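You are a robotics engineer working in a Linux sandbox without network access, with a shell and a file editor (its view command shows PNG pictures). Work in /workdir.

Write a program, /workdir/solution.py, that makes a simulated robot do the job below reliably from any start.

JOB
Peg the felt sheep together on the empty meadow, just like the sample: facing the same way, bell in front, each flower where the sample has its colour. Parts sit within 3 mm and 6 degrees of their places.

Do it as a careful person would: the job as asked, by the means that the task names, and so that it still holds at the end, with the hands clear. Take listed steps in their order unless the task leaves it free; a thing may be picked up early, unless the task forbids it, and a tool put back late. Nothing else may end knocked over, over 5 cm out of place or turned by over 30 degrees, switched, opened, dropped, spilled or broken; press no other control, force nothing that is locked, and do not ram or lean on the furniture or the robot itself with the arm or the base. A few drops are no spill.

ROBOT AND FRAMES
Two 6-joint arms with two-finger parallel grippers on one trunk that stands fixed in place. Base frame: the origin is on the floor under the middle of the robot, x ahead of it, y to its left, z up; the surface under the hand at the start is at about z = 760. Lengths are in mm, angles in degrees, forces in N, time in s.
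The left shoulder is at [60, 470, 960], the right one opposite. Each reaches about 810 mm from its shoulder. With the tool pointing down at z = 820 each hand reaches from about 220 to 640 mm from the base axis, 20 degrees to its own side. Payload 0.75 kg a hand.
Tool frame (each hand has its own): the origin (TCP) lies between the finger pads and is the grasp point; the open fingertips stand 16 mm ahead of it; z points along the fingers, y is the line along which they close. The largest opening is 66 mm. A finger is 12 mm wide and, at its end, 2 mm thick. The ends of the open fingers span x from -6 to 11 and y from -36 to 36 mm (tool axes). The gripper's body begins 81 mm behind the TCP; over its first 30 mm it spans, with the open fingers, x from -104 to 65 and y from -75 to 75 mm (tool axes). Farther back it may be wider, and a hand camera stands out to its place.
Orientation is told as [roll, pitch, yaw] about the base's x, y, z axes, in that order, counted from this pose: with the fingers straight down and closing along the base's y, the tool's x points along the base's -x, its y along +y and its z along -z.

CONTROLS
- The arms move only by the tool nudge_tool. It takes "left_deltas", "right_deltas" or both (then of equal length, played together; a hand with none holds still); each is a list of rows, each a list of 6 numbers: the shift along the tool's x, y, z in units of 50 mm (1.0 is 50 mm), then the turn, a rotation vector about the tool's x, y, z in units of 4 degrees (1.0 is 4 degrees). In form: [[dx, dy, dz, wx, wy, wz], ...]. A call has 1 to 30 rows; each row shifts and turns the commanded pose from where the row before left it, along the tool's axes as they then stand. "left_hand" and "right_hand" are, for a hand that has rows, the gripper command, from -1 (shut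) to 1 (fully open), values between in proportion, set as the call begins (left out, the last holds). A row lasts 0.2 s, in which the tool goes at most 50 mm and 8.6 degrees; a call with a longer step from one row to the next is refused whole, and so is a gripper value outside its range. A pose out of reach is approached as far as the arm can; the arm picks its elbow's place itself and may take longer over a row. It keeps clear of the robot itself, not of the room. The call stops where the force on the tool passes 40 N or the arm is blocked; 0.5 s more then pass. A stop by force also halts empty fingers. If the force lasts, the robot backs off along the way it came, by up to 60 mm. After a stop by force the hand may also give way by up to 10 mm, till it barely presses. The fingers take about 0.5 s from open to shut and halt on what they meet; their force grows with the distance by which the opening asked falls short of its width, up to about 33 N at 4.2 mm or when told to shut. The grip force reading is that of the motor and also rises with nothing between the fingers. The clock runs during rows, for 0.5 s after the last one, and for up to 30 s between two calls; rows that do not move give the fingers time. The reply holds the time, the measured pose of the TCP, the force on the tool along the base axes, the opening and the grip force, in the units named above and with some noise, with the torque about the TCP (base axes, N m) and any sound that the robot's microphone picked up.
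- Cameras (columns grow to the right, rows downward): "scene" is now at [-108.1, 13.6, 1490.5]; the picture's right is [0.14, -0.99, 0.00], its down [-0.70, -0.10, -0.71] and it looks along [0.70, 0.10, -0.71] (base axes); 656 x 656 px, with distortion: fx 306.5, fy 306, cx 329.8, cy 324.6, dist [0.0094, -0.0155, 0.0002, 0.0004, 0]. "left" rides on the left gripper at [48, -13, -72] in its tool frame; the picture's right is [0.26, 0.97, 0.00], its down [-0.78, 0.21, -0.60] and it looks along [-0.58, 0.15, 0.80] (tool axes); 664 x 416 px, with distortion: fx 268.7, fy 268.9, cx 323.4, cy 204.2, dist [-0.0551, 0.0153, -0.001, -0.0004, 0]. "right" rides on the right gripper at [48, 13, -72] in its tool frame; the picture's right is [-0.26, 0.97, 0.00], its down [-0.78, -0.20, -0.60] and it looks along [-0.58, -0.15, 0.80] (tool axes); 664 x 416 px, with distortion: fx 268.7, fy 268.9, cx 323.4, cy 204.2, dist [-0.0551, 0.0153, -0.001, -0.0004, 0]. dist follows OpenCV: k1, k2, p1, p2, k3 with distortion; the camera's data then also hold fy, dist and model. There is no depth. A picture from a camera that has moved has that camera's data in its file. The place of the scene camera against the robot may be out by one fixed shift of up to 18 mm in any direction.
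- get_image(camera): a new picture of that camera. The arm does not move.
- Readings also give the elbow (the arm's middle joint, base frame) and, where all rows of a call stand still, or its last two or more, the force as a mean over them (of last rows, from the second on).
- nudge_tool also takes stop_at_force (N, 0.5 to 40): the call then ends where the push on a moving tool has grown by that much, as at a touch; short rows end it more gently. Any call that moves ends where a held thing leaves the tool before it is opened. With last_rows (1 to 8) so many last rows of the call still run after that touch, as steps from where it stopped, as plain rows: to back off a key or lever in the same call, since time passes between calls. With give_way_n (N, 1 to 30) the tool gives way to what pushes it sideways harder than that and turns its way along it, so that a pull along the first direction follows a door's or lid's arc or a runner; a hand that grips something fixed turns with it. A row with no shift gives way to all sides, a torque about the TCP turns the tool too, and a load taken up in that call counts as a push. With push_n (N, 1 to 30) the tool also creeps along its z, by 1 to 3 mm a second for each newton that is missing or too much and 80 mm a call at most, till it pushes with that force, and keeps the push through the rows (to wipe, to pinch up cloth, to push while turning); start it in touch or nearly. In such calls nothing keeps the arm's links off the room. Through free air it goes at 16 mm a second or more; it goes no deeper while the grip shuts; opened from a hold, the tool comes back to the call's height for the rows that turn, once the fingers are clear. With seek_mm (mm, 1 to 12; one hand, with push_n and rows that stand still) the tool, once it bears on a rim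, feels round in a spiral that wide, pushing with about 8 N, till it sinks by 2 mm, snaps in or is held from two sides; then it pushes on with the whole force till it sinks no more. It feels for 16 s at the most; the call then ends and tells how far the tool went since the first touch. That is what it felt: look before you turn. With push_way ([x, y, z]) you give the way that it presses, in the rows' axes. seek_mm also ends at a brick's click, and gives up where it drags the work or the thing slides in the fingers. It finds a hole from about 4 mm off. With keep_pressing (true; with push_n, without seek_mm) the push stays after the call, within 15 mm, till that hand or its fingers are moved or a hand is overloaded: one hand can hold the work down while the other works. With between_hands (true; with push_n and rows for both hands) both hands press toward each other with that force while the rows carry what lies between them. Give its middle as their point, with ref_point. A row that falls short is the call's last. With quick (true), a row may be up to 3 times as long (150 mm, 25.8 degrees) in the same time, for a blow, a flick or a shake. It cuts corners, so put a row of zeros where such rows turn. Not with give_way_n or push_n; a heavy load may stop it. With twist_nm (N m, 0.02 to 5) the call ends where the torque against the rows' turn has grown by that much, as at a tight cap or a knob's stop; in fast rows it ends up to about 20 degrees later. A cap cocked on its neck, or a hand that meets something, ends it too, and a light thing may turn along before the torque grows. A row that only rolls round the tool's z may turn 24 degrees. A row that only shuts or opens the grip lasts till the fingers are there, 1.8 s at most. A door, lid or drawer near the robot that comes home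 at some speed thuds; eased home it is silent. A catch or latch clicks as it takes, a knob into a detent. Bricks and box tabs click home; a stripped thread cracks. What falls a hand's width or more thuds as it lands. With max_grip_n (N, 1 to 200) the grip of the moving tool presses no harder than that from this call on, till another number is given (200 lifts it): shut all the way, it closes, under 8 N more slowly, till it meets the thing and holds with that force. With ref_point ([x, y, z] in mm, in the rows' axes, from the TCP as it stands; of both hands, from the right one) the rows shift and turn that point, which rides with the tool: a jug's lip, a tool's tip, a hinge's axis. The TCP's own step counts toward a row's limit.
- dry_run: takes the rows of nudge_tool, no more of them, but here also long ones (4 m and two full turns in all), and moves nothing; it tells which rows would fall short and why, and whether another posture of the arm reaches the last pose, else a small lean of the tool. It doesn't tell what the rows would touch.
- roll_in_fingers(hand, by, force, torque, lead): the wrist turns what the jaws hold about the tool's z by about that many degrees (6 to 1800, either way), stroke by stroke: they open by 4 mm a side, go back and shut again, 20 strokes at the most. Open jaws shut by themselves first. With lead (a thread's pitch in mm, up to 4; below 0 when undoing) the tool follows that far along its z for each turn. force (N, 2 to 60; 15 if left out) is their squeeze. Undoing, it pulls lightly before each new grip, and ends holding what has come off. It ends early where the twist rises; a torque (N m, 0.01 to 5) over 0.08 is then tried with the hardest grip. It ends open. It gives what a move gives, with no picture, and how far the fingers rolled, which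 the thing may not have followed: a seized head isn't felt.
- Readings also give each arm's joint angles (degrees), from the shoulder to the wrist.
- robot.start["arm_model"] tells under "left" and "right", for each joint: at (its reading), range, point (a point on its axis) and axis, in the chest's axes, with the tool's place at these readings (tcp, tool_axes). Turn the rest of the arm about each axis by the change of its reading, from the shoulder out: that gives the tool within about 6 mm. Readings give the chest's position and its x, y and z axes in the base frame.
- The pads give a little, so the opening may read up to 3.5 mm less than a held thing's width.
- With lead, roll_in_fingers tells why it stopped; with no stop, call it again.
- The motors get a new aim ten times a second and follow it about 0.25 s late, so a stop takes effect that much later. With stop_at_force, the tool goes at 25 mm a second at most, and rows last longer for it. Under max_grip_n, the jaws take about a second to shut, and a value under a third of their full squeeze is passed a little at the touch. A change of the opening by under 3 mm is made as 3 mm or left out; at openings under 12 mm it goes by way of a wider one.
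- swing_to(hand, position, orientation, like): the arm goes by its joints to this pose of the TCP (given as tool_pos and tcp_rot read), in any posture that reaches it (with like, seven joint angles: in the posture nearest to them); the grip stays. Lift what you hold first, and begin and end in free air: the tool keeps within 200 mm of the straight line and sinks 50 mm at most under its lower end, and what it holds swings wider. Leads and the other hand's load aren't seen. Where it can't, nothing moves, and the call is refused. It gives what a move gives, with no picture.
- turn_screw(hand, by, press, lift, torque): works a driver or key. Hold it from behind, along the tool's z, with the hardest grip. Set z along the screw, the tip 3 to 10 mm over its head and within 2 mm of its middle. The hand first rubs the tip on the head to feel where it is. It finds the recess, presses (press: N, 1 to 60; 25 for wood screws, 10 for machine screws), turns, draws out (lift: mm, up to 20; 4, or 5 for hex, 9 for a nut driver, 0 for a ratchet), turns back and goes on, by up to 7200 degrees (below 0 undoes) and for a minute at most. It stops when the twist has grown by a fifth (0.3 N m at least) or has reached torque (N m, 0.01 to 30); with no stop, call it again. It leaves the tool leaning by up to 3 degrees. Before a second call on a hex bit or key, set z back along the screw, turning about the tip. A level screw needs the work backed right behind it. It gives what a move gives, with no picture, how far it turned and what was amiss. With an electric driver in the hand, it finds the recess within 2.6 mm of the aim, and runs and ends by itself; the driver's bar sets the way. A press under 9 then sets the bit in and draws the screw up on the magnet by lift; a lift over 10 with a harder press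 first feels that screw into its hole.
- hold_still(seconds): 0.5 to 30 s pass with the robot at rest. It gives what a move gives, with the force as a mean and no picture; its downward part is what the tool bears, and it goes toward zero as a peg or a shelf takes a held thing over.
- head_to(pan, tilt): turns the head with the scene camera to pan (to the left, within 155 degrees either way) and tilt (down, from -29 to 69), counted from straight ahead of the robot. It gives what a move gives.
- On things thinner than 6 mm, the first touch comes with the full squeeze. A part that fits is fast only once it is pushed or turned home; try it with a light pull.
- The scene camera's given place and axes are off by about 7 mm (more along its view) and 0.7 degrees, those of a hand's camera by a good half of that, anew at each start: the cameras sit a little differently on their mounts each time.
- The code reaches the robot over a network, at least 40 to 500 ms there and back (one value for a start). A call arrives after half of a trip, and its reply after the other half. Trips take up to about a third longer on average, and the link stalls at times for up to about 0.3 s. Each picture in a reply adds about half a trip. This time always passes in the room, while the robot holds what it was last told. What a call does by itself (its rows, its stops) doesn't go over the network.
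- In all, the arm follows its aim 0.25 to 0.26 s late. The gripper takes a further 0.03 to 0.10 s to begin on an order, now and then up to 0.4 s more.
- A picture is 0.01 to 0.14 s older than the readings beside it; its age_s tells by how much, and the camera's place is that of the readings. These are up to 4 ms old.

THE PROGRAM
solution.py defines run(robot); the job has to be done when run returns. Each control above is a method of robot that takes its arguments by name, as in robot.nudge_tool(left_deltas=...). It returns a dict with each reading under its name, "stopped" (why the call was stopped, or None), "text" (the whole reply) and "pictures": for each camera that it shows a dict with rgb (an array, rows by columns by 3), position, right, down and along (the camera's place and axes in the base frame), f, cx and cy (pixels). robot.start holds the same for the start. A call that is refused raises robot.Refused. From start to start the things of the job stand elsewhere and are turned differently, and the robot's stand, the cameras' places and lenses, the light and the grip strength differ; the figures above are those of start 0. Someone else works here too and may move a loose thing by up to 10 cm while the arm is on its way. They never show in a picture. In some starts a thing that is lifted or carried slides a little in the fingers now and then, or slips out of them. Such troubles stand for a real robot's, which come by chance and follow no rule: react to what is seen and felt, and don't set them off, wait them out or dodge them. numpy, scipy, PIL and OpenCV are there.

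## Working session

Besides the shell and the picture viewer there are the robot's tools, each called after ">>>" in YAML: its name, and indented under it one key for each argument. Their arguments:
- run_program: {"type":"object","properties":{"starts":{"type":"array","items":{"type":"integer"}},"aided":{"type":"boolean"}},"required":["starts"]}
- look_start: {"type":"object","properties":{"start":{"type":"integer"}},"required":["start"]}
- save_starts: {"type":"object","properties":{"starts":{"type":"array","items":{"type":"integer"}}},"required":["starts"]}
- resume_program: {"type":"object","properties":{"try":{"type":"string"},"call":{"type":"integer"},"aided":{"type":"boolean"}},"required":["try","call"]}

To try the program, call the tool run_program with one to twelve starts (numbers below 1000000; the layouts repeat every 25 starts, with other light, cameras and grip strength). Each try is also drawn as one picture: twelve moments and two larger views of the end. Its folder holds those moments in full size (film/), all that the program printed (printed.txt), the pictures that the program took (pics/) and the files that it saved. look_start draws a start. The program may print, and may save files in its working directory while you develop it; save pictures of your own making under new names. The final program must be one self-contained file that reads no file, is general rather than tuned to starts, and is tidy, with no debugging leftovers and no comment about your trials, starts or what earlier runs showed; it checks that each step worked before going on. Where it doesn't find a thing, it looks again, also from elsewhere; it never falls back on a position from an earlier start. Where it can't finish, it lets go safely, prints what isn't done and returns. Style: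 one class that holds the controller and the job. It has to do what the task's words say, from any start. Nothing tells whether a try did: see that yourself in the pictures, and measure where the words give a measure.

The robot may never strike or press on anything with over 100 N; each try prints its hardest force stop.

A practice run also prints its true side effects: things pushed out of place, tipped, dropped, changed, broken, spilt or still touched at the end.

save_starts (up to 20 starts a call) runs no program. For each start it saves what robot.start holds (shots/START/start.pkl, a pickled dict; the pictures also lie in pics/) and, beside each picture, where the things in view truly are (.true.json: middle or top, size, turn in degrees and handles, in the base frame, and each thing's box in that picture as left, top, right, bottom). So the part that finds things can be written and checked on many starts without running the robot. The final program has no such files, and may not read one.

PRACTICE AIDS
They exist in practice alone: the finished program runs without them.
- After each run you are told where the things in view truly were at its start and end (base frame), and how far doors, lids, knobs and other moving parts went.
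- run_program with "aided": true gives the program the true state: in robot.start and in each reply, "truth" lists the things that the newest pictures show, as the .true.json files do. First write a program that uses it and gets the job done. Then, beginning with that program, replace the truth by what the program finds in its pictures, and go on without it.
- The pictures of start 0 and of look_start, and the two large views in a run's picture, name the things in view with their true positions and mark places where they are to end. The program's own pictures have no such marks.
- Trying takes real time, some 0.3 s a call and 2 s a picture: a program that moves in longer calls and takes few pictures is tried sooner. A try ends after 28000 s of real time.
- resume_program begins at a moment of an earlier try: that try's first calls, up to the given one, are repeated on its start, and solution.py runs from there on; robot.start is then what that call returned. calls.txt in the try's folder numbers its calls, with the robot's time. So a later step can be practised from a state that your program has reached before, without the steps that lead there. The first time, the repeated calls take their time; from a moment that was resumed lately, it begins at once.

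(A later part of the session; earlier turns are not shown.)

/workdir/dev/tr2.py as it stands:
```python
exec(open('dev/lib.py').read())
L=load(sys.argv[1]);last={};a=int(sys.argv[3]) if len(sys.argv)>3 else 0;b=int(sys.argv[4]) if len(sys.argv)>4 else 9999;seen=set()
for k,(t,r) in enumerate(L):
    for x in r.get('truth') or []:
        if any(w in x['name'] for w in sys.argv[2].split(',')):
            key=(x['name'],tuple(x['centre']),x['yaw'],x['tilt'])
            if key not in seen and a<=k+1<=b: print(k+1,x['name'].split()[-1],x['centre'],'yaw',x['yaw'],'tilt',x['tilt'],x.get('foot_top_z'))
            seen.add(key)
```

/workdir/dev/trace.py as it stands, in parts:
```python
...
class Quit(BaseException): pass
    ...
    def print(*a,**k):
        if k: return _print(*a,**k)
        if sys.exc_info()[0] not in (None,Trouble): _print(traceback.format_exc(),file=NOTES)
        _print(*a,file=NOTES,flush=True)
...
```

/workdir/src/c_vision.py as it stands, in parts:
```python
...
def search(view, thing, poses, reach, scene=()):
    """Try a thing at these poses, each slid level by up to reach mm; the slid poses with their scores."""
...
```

```bash
cd /workdir; awk '/c521\] SEAT/{p=1} p{print}' runs/027_start34/notes.txt | cut -c1-200 | head -70; python3 dev/tr2.py 027_start34 body,meadow 380 730 | awk '{k=$2" "$7" "$9; if(k!=last[$2]) print; last[$2]=k}'
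```

```text
[t1191 c521] SEAT head 11 try 2
[t1191 c521]  pick head right lean 50/50 w 36.0 cost 2.4  [407. -89. 760.]
  spot r 0.70 m 0.88 n 156 [-0.8  0.2  0.8 -0.7  0.8  1.7]
  spot r 0.58 m 0.74 n 155 [ 0.4 -0.2 -0.2  0.  -0.2 -0.4]
   edge [ 0.2 -0.3 -0.6] dz -3.0 F [0.2, -0.9, -0.6]
[t1212 c530]   grip 34.3 14.6 F [0.1, -1.5, -0.6] q [ 66.  51.  78. -54.  69. 120.]
  hold [-0.3  0.1 -0.   0.8  0.2  1.3] 34.3
  onward 1.5 False
[t1241 c540]   meas w 0.71 m 0.75 n 245 seat [ 0.   1.2  1.5  0.  -0.7  2.5] hand [ 0.  -0.1  0.6  0.3  0.1 -1.5] rel [-0.2 -2.1  6.9  0.9 -0.7 -1.3]
[t1253 c545]   meas w 0.77 m 0.81 n 311 seat [ 0.   0.  -0.1 -0.1  0.7 -0.9] hand [ 0.2 -0.  -0.3  0.5  0.1 -0.1] rel [ 0.8 -0.1  4.9  1.   0.4  0.8] apart 66
   edge [-0.6 -0.3 -2.4] dz 0.0 F [0.4, 0.7, -0.1]
   PRESS head [1. 5.] [-1.   0.4 -6.5] F [-1.6, -1.4, -0.4] sag [-0.1 -1.4 -0.7 -0.5 -0.2  0.5]
[t1259 c549]   meas w 0.81 m 0.85 n 188 seat [-1.6  0.5  1.2  0.2  0.1  0.5] hand [-0.  -0.1 -0.5 -0.3 -0.4  2.1] rel [-0.1 -0.1 -7.4 -1.1  0.1 -0.8]
   PRESS head [ 1.2 17. ] [  0.4   0.1 -16.5] F [-0.8, -0.1, 0.6] sag [-0.1 -1.4 -0.7 -0.5 -0.2  0.5]
[t1264 c552]   meas w 0.82 m 0.79 n 174 seat [ 0.3 -0.  -0.3 -0.3  0.  -3.3] hand [-0.1 -0.2 -0.1  1.7 -1.4  0.3] rel [ -0.9   1.3 -16.5   1.1   1.1   1.9]
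   SINK [ 1.  5. 17.] [  1.4  -0.5 -16.5] True
[t1272 c558]   meas w 0.84 m 0.95 n 273 seat [ 0.5  0.3 -0.3 -0.  -0.2 -0.1] rel [ 0.   0.7 -0.6  0.2 -0.4  4.6]
  DONE head [0.7 4.6] m 0.95
[t1272 c558] SEAT ear 12 try 1
[t1272 c558]  pick ear left lean 55/26 w 15.6 cost 3.3  [642. 248. 763.]
  spot r 0.64 m 0.87 n 69 [-0.5 -0.9  0.7 -2.1 -1.4 -5.2]
  spot r 0.60 m 0.93 n 77 [ 0.2 -0.7 -0.3  0.   0.   0.1]
   edge [1.5 0.1 2.8] dz -4.9 F [1.1, -0.3, 0.6]
   edge [ 1.5 -1.3  2.6] dz 0.0 F [0.4, 0.1, 1.4]
   edge [ 1.2 -0.9  2.5] dz 0.0 F [-2.3, 0.2, 1.1]
   edge [ 1.  -0.4  2.4] dz 0.0 F [0.4, 0.7, 0.7]
[t1296 c569]   grip 14.9 7.5 F [-1.1, 0.3, 0.1] q [20. 54. 62.  5. 38. 11.]
  hold [-0.1  0.   0.4  0.9 -0.6 -1. ] 14.9
  onward 2.5 False
[t1327 c580]   meas w 0.81 m 0.90 n 110 seat [ 0.4 -0.4  3.1  0.4  0.3 -1.1] hand [-0.   0.2  0.3 -0.4  0.5 -0.7] rel [-0.1 -0.6  3.9 -0.3 -0.5  1.9]
[t1336 c585]   meas w 0.82 m 0.83 n 168 seat [ 0.1 -0.   0.2 -0.  -0.2 -0. ] hand [-0.   0.  -0.  -0.4 -0.1  0. ] rel [ 0.1  0.   5.3  0.1 -0.2  0.5] apart 53
   edge [-0.3  0.9  2.6] dz 0.0 F [-3.6, 2.7, 0.1]
   PRESS ear [1. 5.] [ 1.  -0.5 -3.3] F [1.5, -1.6, 1.0] sag [-0.1 -1.7  0.2  0.3 -0.7 -0.1]
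[t1343 c589]   meas w 0.78 m 0.76 n 101 seat [ 0.5  1.8  0.4 -0.   0.9  1.1] hand [-0.9 -0.1  1.4  2.   6.1  0.9] rel [ 1.2  2.2 -2.5 -5.5  0.1 -2.6]
   PRESS ear [1.2 9. ] [ 0.6 -0.1 -6.4] F [-1.6, 1.5, 0.5] sag [-0.1 -1.7  0.2  0.3 -0.7 -0.1]
[t1347 c592]   meas w 0.74 m 0.74 n 101 seat [-1.5  4.5 -0.2 -4.1  0.3 -0.2] hand [-1.  -0.2  1.5  1.5 19.6  1.4] rel [  1.8   2.5  -3.  -22.6   4.6  -1.9]
   SINK [1. 5. 9.] [ 0.4 -3.3 -2.8] False
[t1364 c599]   meas w 0.64 m 0.74 n 104 seat [-0.8 -1.7  2.7  2.2 -3.3  6.2] hand [ 1.3  0.2 -1.8 -2.2 -4.1 -1.4] rel [-3.9 -1.6  1.1 -1.4 -3.7 -7.1] apart 65
TROUBLE the left arm was stopped: out of reach @ advance put_down insert sink edge follow drive
the left arm was stopped: out of reach; looking again
[t1377 c603] LETGO {'left': (14.9, True), 'right': (66.0, False)}
  hold [-0.8 -0.   0.4  0.3  1.4  0.3] 14.9
  detours 480 best 7.0 in 43s
   edge [ 0.1 -2.   5.2] dz -4.0 F [-0.1, 0.5, 2.7]
  again ear r 0.50 upset False tilt 29 [  0.3  -1.2  -0.8 -20.3   7.   -5. ] true [([359.0, -28.0, 764.0], -115.0, 31), ([743.0, 193.0, 764.0], -12.0, 31)]
[t1495 c636]  INSPECT ear 0.51 False [738. 177. 763.]
  again ear r 0.55 upset False tilt 30 [ 2.9 -0.5 -0.4  1.   0.2  1.7] true [([743.0, 193.0, 764.0], -12.0, 31)]
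[t1524 c641] STOCK ############... [] missing []
[t1524 c641] SEAT ear 12 try 2
[t1524 c641]  pick ear left lean 50/24 w 15.6 cost 4.3  [344. -23. 762.]
  spot r 0.56 m 0.82 n 87 [ 0.  -0.7  4.7 -0.7  1.3 -0.8]
  spot r 0.47 m 0.83 n 81 [-0.4 -0.1  0.2 -0.4 -0.  -0.5]
   edge [ 0.3 -0.8  1.2] dz -4.9 F [0.3, 0.7, -0.3]
[t1543 c649]   grip 14.9 7.4 F [0.6, 0.5, 0.3] q [60. 45. 79. -7. 33. 39.]
  hold [-0.4 -0.   1.1 -2.   3.3 -2.3] 14.9
  onward 2.3 False
[t1566 c658]   meas w 0.70 m 0.92 n 123 seat [ 2.4  0.9 -2.9  1.7  2.3 10. ] hand [-0.8  0.   1.   1.2 -3.2  0.5] rel [  4.    0.2  11.1   5.8  -1.  -11.3]
[t1577 c663]   meas w 0.50 m 0.86 n 163 seat [ 0.7  0.2  0.  -0.1 -0.3 -0.2] hand [ 0.1 -0.1  0.2  0.2  1.4  0.4] rel [-0.6 -0.6  7.  -1.8  0.1 -0.3] apart 53
   edge [ 0.4 -0.4 -1.1] dz 0.0 F [1.1, -1.8, 0.5]
   PRESS ear [1. 5.] [ 0.8  0.2 -3.8] F [-2.3, 2.3, 0.5] sag [-0.  -0.9 -0.1 -0.7 -0.4  0.6]
[t1585 c667]   meas w 0.77 m 0.77 n 93 seat [ 1.7  1.3  0.3  0.3 -0.6 -2.7] hand [-0.7 -0.1  1.1  0.1  4.1  1. ] rel [ 1.2  0.3 -3.4 -6.5  0.   1.9]
   PRESS ear [1.2 9. ] [ 1.2 -0.4 -9.2] F [1.1, -1.4, -0.1] sag [-0.  -0.9 -0.1 -0.7 -0.4  0.6]
[t1589 c670]   meas w 0.79 m 0.75 n 76 seat [ 0.7 -0.3 -0.4 -0.1  1.1  1.7] hand [-1.2 -0.5  1.4 -0.9  6.7  4.1] rel [-0.7  0.3 -8.1 -8.4  4.5 -1. ]
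   SINK [1. 5. 9.] [ 0.7  0.4 -8.1] True
[t1598 c676]   meas w 0.81 m 0.82 n 77 seat [-1.6 -0.5  0.5 -0.  -0.7 -0.1] rel [-0.3  0.5 -1.2 -5.3  0.8  0.1]
  DONE ear [2.3 5.4] m 0.82
[t1598 c676] SEAT ear 13 try 1
TROUBLE no ear part is in reach @ _run_module_as_main _run_code <module> advance
no ear part is in reach; looking again
[t1598 c676] LETGO {'left': (65.5, False), 'right': (66.0, False)}
390 body [529.0, -169.0, 797.0] yaw -133.0 tilt 0 [760.0, 833.0]
391 body [530.0, -169.0, 812.0] yaw -134.0 tilt 1 [775.0, 848.0]
396 body [586.0, -29.0, 879.0] yaw -139.0 tilt 1 [842.0, 916.0]
399 body [588.0, -30.0, 863.0] yaw -138.0 tilt 1 [826.0, 900.0]
402 body [588.0, -31.0, 864.0] yaw -139.0 tilt 1 [828.0, 901.0]
409 body [588.0, -30.0, 853.0] yaw -139.0 tilt 0 [817.0, 890.0]
412 base [584.0, -13.0, 770.0] yaw -138.0 tilt 0 [760.0, 780.0]
412 body [590.0, -29.0, 849.0] yaw -139.0 tilt 1 [812.0, 885.0]
418 body [588.0, -30.0, 846.0] yaw -138.0 tilt 0 [810.0, 882.0]
450 body [587.0, -30.0, 846.0] yaw -137.0 tilt 0 [810.0, 882.0]
453 body [589.0, -28.0, 847.0] yaw -139.0 tilt 1 [809.0, 884.0]
456 body [589.0, -28.0, 846.0] yaw -139.0 tilt 0 [810.0, 882.0]
489 body [589.0, -28.0, 846.0] yaw -138.0 tilt 0 [810.0, 882.0]
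492 body [590.0, -27.0, 847.0] yaw -137.0 tilt 4 [808.0, 886.0]
495 body [589.0, -29.0, 846.0] yaw -137.0 tilt 0 [810.0, 882.0]
547 body [588.0, -28.0, 846.0] yaw -136.0 tilt 0 [810.0, 882.0]
550 body [588.0, -29.0, 846.0] yaw -136.0 tilt 1 [809.0, 884.0]
553 body [588.0, -29.0, 846.0] yaw -136.0 tilt 0 [810.0, 882.0]
587 body [587.0, -27.0, 847.0] yaw -136.0 tilt 2 [809.0, 884.0]
590 body [585.0, -25.0, 848.0] yaw -136.0 tilt 4 [808.0, 887.0]
591 body [585.0, -25.0, 848.0] yaw -135.0 tilt 4 [808.0, 887.0]
592 base [585.0, -13.0, 770.0] yaw -137.0 tilt 0 [760.0, 780.0]
593 body [588.0, -27.0, 846.0] yaw -134.0 tilt 0 [810.0, 882.0]
594 body [588.0, -23.0, 847.0] yaw -131.0 tilt 4 [808.0, 886.0]
595 body [587.0, -26.0, 847.0] yaw -130.0 tilt 1 [810.0, 884.0]
597 body [588.0, -26.0, 846.0] yaw -129.0 tilt 1 [810.0, 883.0]
600 body [588.0, -28.0, 847.0] yaw -125.0 tilt 2 [809.0, 884.0]
601 body [587.0, -29.0, 846.0] yaw -125.0 tilt 0 [810.0, 882.0]
665 body [588.0, -27.0, 847.0] yaw -127.0 tilt 1 [810.0, 884.0]
668 body [588.0, -27.0, 846.0] yaw -127.0 tilt 0 [810.0, 883.0]
```

```bash
cd /workdir; cat > dev/ep.py <<'EOF'
import re,glob,sys
for f in sorted(sum((glob.glob(f'/workdir/runs/{p}*/notes.txt') for p in sys.argv[1:]),[])):
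    T=open(f).read()
    for m in re.finditer(r'c(\d+)\]  pick ear (\w+) lean (\S+) w (\S+) cost (\S+) (rest)? ?(\[.*?\])\n(.*?)(?=\[t\d+ c\d+\] (?:SEAT|LETGO| pick)|\Z)',T,re.S):
        b=m[8];g=re.search(r'grip (\S+)',b);h=re.search(r'hold (\[.*?\])',b);e=re.findall(r'edge (\[.*?\])',b.split('grip')[0]);t=re.search(r'TROUBLE (.*?) @',b);a=re.search(r'onward.*again ear r (\S+) upset (\w+) tilt (\d+) (\[.*?\])',b,re.S)
        sq=lambda s:re.sub(r'\s+',' ',s)
        print(f.split('/')[-2][:3],f.split('start')[1].split('/')[0],'c'+m[1],m[2][0],m[3],'w',m[4],'e',sq(e[-1]) if e else '','g',g and g[1],'h',h and sq(h[1]),('lay '+a[3]+sq(a[4])) if a else '', 'S%d'%b.count('SINK'),t[1][4:30] if t else '','MOVED'*('moved' in b))
EOF
python3 dev/ep.py 026 027 | sort -k7,7n -s
```

```text
026 19 c574 l 20/15 w 15.6 e [-0.2 0.7 1.9] g 15.0 h [-1. -0. 0.4 -1. -3.9 1.3] lay 30[ 0.5 0.5 -0.4 0.9 -0.3 0.6] S0  
026 19 c594 l 50/24 w 15.6 e [ 0. -0.2 0.5] g 15.0 h [ 0.7 0.1 1.4 -2.1 2.9 -1.7]  S1  
026 19 c651 l 0/32 w 15.6 e [ 0.7 -1. 0.3] g 15.0 h [-0.6 -0.1 0. -0.4 0. -1. ]  S0 place of the ear part is n 
026 2 c590 r 30/9 w 15.6 e [-0.4 0.4 1.9] g 14.8 h [ 0.7 0.2 -0.1 -0.1 0.6 0.6] lay 31[ 1. 1.5 -0.1 13.4 19.1 -0.1] S0  
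026 5 c581 l 17/40 w 15.6 e [1.2 0.1 0.4] g 14.1 h [-1.6 -0.1 1.1 -3.3 -2.1 -0.3]  S2  
026 5 c638 l 40/16 w 15.6 e [-0.2 0.4 0.3] g 15.0 h [ 0.2 -0.2 0.3 -0.3 1.1 0. ]  S1  
026 6 c659 l 55/27 w 15.6 e [-0.3 -0.5 0.4] g 14.9 h [ 0. -0. -0. 0. -0. 0.]  S2  
026 6 c743 l 5/24 w 15.6 e [0.2 0.1 0.9] g 14.9 h [-0. 0. 0. 0. -0. 0.]  S2  
026 6 c791 l 45/47 w 15.6 e [ 0.6 -1.5 1.2] g 14.6 h [ 0. -0. 0. -0. -0. 0.]  S1 left arm cannot reach 
027 27 c527 r 30/14 w 15.6 e [-0.7 0.3 -0. ] g 14.8 h [-0.3 0.1 -0.6 0.5 -1. 0.5] lay 32[ 1.3 2. 0.5 1.4 -1.1 1. ] S0  
027 27 c551 l 60/31 w 15.6 e [ 0.4 -0.3 0.6] g 14.8 h [ 0.3 -0.1 0.7 -2.3 1. -1. ]  S1  
027 27 c587 r 35/17 w 15.6 e [-0.1 -0.1 0.5] g 14.8 h [ 0.4 0.2 0.2 -0.4 -0.3 -0.2]  S1  
027 27 c627 l 50/53 w 15.6 e [ 0.7 -0.6 2.1] g 15.0 h [-0.7 -0.2 0. 2.8 5.3 -0.5]  S1  
027 30 c521 l 20/49 w 15.6 e [ 0.7 -0.4 1.4] g 14.8 h [-0.3 0.1 0.2 0.2 4. 0.6]  S1 ear part sits badly in the 
027 30 c588 r 10/40 w 15.6 e [ 1.5 -0.2 0.8] g 14.8 h [-1.4 0.2 0.3 0.3 -0.2 0.3]  S1 ear part sits badly in the 
027 30 c656 r 15/47 w 15.6 e [1. 1.1 2.3] g 14.8 h [-3.8 -1. 6. 3.1 -6.7 -0.3]  S1  
027 30 c689 l 35/12 w 15.6 e [ 0.6 -0.9 1.5] g 14.8 h [-1.1 -0.2 0.6 -0.6 -1.9 0.3]  S1  
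027 31 c590 l 60/32 w 15.6 e [0.2 0.1 0.6] g 15.2 h [ 0.4 -0.1 0.5 -0.5 1.5 1.9]  S1  
027 31 c653 r 40/28 w 15.6 e [-1.6 1.9 3.7] g 13.3 h [-1.8 0.2 0.6 -0.9 1.9 3. ]  S1  
027 31 c697 l 50/53 w 15.6 e [ 0.5 -0.4 2.4] g 14.8 h [-0. -0. -0.4 -2.7 2.5 1. ]  S2  
027 34 c558 l 55/26 w 15.6 e [ 1. -0.4 2.4] g 14.9 h [-0.1 0. 0.4 0.9 -0.6 -1. ]  S1 left arm was stopped: out  
027 34 c641 l 50/24 w 15.6 e [ 0.3 -0.8 1.2] g 14.9 h [-0.4 -0. 1.1 -2. 3.3 -2.3]  S1  
027 36 c585 l 60/35 w 15.6 e [ 0.3 -1. 2.1] g 15.0 h [ 1.1 -0. 0.8 0.7 1.4 -0.5] lay 27[-1.5 -0.3 5. -1.3 -3.8 -1.9] S0  
027 36 c609 r 60/36 w 15.6 e [0.7 0. 0.4] g 15.0 h [-0.4 0.1 0.3 0.6 3.2 0.9]  S1  
027 36 c670 r 30/13 w 15.6 e [ 0.6 -0.1 0.7] g 15.0 h [-0.3 0.3 -0.6 -0.4 -2.1 0.7] lay 29[ 0.2 -0.2 -0.2 3.2 -7.2 -0.9] S0  
027 36 c690 l 15/22 w 15.6 e [ 0.2 -1.1 3.5] g 14.7 h [-1.1 -0.2 1.3 -3.9 -3.2 2.3]  S1  
027 37 c564 r 22/10 w 15.6 e [-1. -0.1 -2.2] g 14.5 h [ 0. 0.3 0.2 -1.6 -0.5 -0.5] lay 31[ 1.5 0.3 0.2 -0.4 -0.1 0.5] S0  
027 37 c605 r 31/3 w 15.6 e [ 0.2 -0.5 0.2] g 7.8 h None  S0 fingers missed the ear par 
027 40 c569 r 35/13 w 15.6 e [-1.1 0.7 1.8] g 14.9 h [ 0.1 0. 0.1 0.2 -0.3 0.4]  S2  
027 43 c583 l 35/32 w 15.6 e  g None h None  S0 ear part is not where it s 
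027 43 c612 l 50/21 w 15.6 e [-0.4 0.4 0.2] g 9.6 h None  S0 fingers missed the ear par 
027 44 c573 l 20/15 w 15.6 e [ 1.1 -0.2 1.9] g 14.7 h [-0.5 -0.1 0.4 -1.2 -3.5 1.7] lay 30[ 0.6 -0.2 -0.2 0.6 -0.1 0.5] S0  
027 44 c596 l 50/24 w 15.6 e [-0.7 1. -0.3] g 15.0 h [-0.1 -0.2 1.1 -1.3 0.1 -2. ]  S1 ear part sits badly in the 
027 44 c785 l 0/32 w 15.6 e [0.6 0.2 1.1] g 15.0 h [-0.7 0. 0.6 0. 2.3 0.2]  S1  
027 44 c822 l 40/45 w 15.6 e [ 0.1 -0.3 0.9] g 15.0 h [-3.7 0.6 7.1 -2.1 -3.2 0.9]  S1  
027 45 c537 r 10/22 w 15.6 e [0.6 0.6 0.2] g 15.0 h [-0.4 0.5 0.6 1.1 0.4 0.4] lay 31[ 2.7 1.4 0.3 13.3 -17.8 -2. ] S0  
027 45 c559 r 25/12 w 15.6 e [0.2 0. 1.1] g 15.0 h [-0.1 0.2 1.2 3.7 2.2 1. ] lay 53[ 0.2 0.1 4. 17.8 -24.8 -1.7] S0  
027 45 c579 l 75/47 w 15.6 e [0.9 0. 2.4] g 15.0 h [ 0. -0.1 0.9 -0.8 -1.3 -2.2] lay 176[ 10. -1.7 16.6 128. -98.6 -40.1] S0  
027 45 c625 r 14/40 w 15.6 e [2. 0.7 2.8] g 14.6 h [-0. -0.1 1.5 0.2 -3.7 8.6]  S3  
027 46 c544 l 20/14 w 15.6 e [-0.8 0.7 -1.2] g 15.0 h [-0.1 -0.3 1. -0.6 0.5 -0.4]  S1  
027 46 c642 l 15/22 w 15.6 e [-0.4 0.7 -0.7] g 10.9 h None  S0 fingers missed the ear par 
027 48 c745 l 50/23 w 15.6 e [ 1.8 0. -0.1] g 14.9 h [-0.4 0. 1. -3.1 4. -2.3]  S1  
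027 48 c916 l 0/30 w 15.6 e [ 0.9 -1.5 0.9] g 15.2 h [-1.8 -0. -0.7 -2.7 1.7 6.4]  S1  
027 48 c953 l 35/37 w 15.6 e [ 1.3 -0.9 2. ] g 14.9 h [-0.5 -0.1 -0.2 -5.3 7.5 -4. ]  S1  
026 15 c33 r 65/41 w 16.3 e [0.7 0.3 0.1] g 15.0 h [-1. 0.3 -0.2 -7.7 0.9 -3.9]  S0  
026 2 c609 l 60/30 w 16.3 e [-0.2 0.2 -1.5] g 15.2 h [-0.4 -0.3 -0. 5.3 0.7 2.1]  S0 left arm cannot reach 
026 6 c717 l 60/28 w 16.3 e [ 0.2 -0.7 0.8] g 14.9 h [ 0. -0. 0. 0. -0. 0.] lay 29[ 3.8 -5.7 -0.3 2.9 7.6 7. ] S0  
027 31 c630 l 60/30 w 16.3 e [-0.1 -1. -0.9] g 14.8 h [-1.3 -0.3 -0.1 -6.9 0.4 0.4] lay 47[ 1.7 2.3 4.9 -12.2 -15.9 -0.3] S0  
027 40 c36 r 65/42 w 16.3 e [-0.3 0.8 0.8] g 15.5 h [-0.4 0.2 0.1 -1.5 0.3 -0.7]  S0  
027 40 c618 r 15/47 w 16.3 e [ 0.3 -0.5 2.2] g 14.6 h [ -6.5 -0.7 5.7 0.9 -7.8 -10.5]  S3  
027 44 c722 l 50/18 w 16.3 e [ 1.1 -0.3 1.1] g 15.4 h [-0.7 -0.3 0.5 2.6 0.6 1.2]  S1  
027 46 c620 l 45/15 w 16.3 e [ 0.1 -0.5 -1.1] g 14.8 h [ 0. -0.4 -0.1 -9.2 2. -1.9] lay 33[ 1.4 0.7 1. 19.3 12.9 -0.1] S0  
027 37 c586 r 41/10 w 16.6 e [1.2 0.4 1. ] g 16.2 h [ 0. -0.2 0.5 -6.1 5.6 10.6] lay 32[ 5.9 -1.5 0.7 -2.4 1.6 25.6] S0  
027 37 c696 r 50/21 w 29.0 e [0.1 0.8 2.2] g 28.7 h [ 0.2 0.3 0.9 -2.3 4.7 1.2] lay 28[-1. -3. -0.9 4.1 -3.4 1.3] S0  
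027 43 c650 l 65/7 w 29.0 e [ 1.1 -1.1 0.7] g 28.9 h [-0.2 -0.1 -0.5 -0.6 -1.9 1.9]  S1  
027 46 c579 r 30/28 w 29.0 e [0.7 1.8 3.9] g 28.7 h [-0.2 0.3 -1.4 -2.8 1. -2.8]  S1  
026 19 c631 l 38/21 w 31.3 e [ 0.8 -0.1 2.3] g 31.0 h [-0.6 -0.2 -0.2 -2. -3.2 -4.6] lay 32[ 2.2 -3.2 0.3 2.9 -0.2 -4.9] S0  
027 36 c647 r 51/33 w 31.3 e [1. 0.6 2.3] g 31.5 h [-4.2 0.3 7.2 -1.8 0.6 -3.9] lay 32[-6.4 1.3 0.1 0.5 1.9 -3.5] S0  
027 37 c650 l 56/43 w 31.3 e [ 0.4 -0.1 2.1] g 30.2 h [-1.9 0.1 -0.1 0.1 10. -4.3]  S0 ear part slipped out of th 
027 44 c764 l 40/19 w 31.3 e [ 1.5 -0.4 2.1] g 31.0 h [-0. -0.2 0.5 1.8 -0.9 -0.9] lay 32[ 0.9 -0.2 0.4 2.2 -0.5 -0.2] S0  
027 45 c602 r 46/7 w 31.3 e [ 0.1 0.3 -0.1] g 30.9 h [-1.3 -0.1 -1.7 -8.6 1. 0.8] lay 29[ 1.4 2.7 -0.3 -3.4 2. 0.6] S0  
027 48 c721 l 54/29 w 31.3 e [ 0. -1.1 2.9] g 31.0 h [-0.3 0.1 0.5 -0.6 -8.9 0.2] lay 33[ 1.3 -1. 0.7 0.7 1.6 -0.5] S0  
027 48 c779 l 51/37 w 31.3 e [ 0.2 -0.1 2.7] g 27.6 h None  S0 fingers missed the ear par 
027 48 c890 l 51/39 w 31.3 e [ 0.6 -1.1 2.5] g 31.3 h [ 2.3 -0.2 0.9 1.3 -0.7 -4. ] lay 30[-1.4 -0.6 -0.1 -4.7 -0.7 2.4] S0  
```

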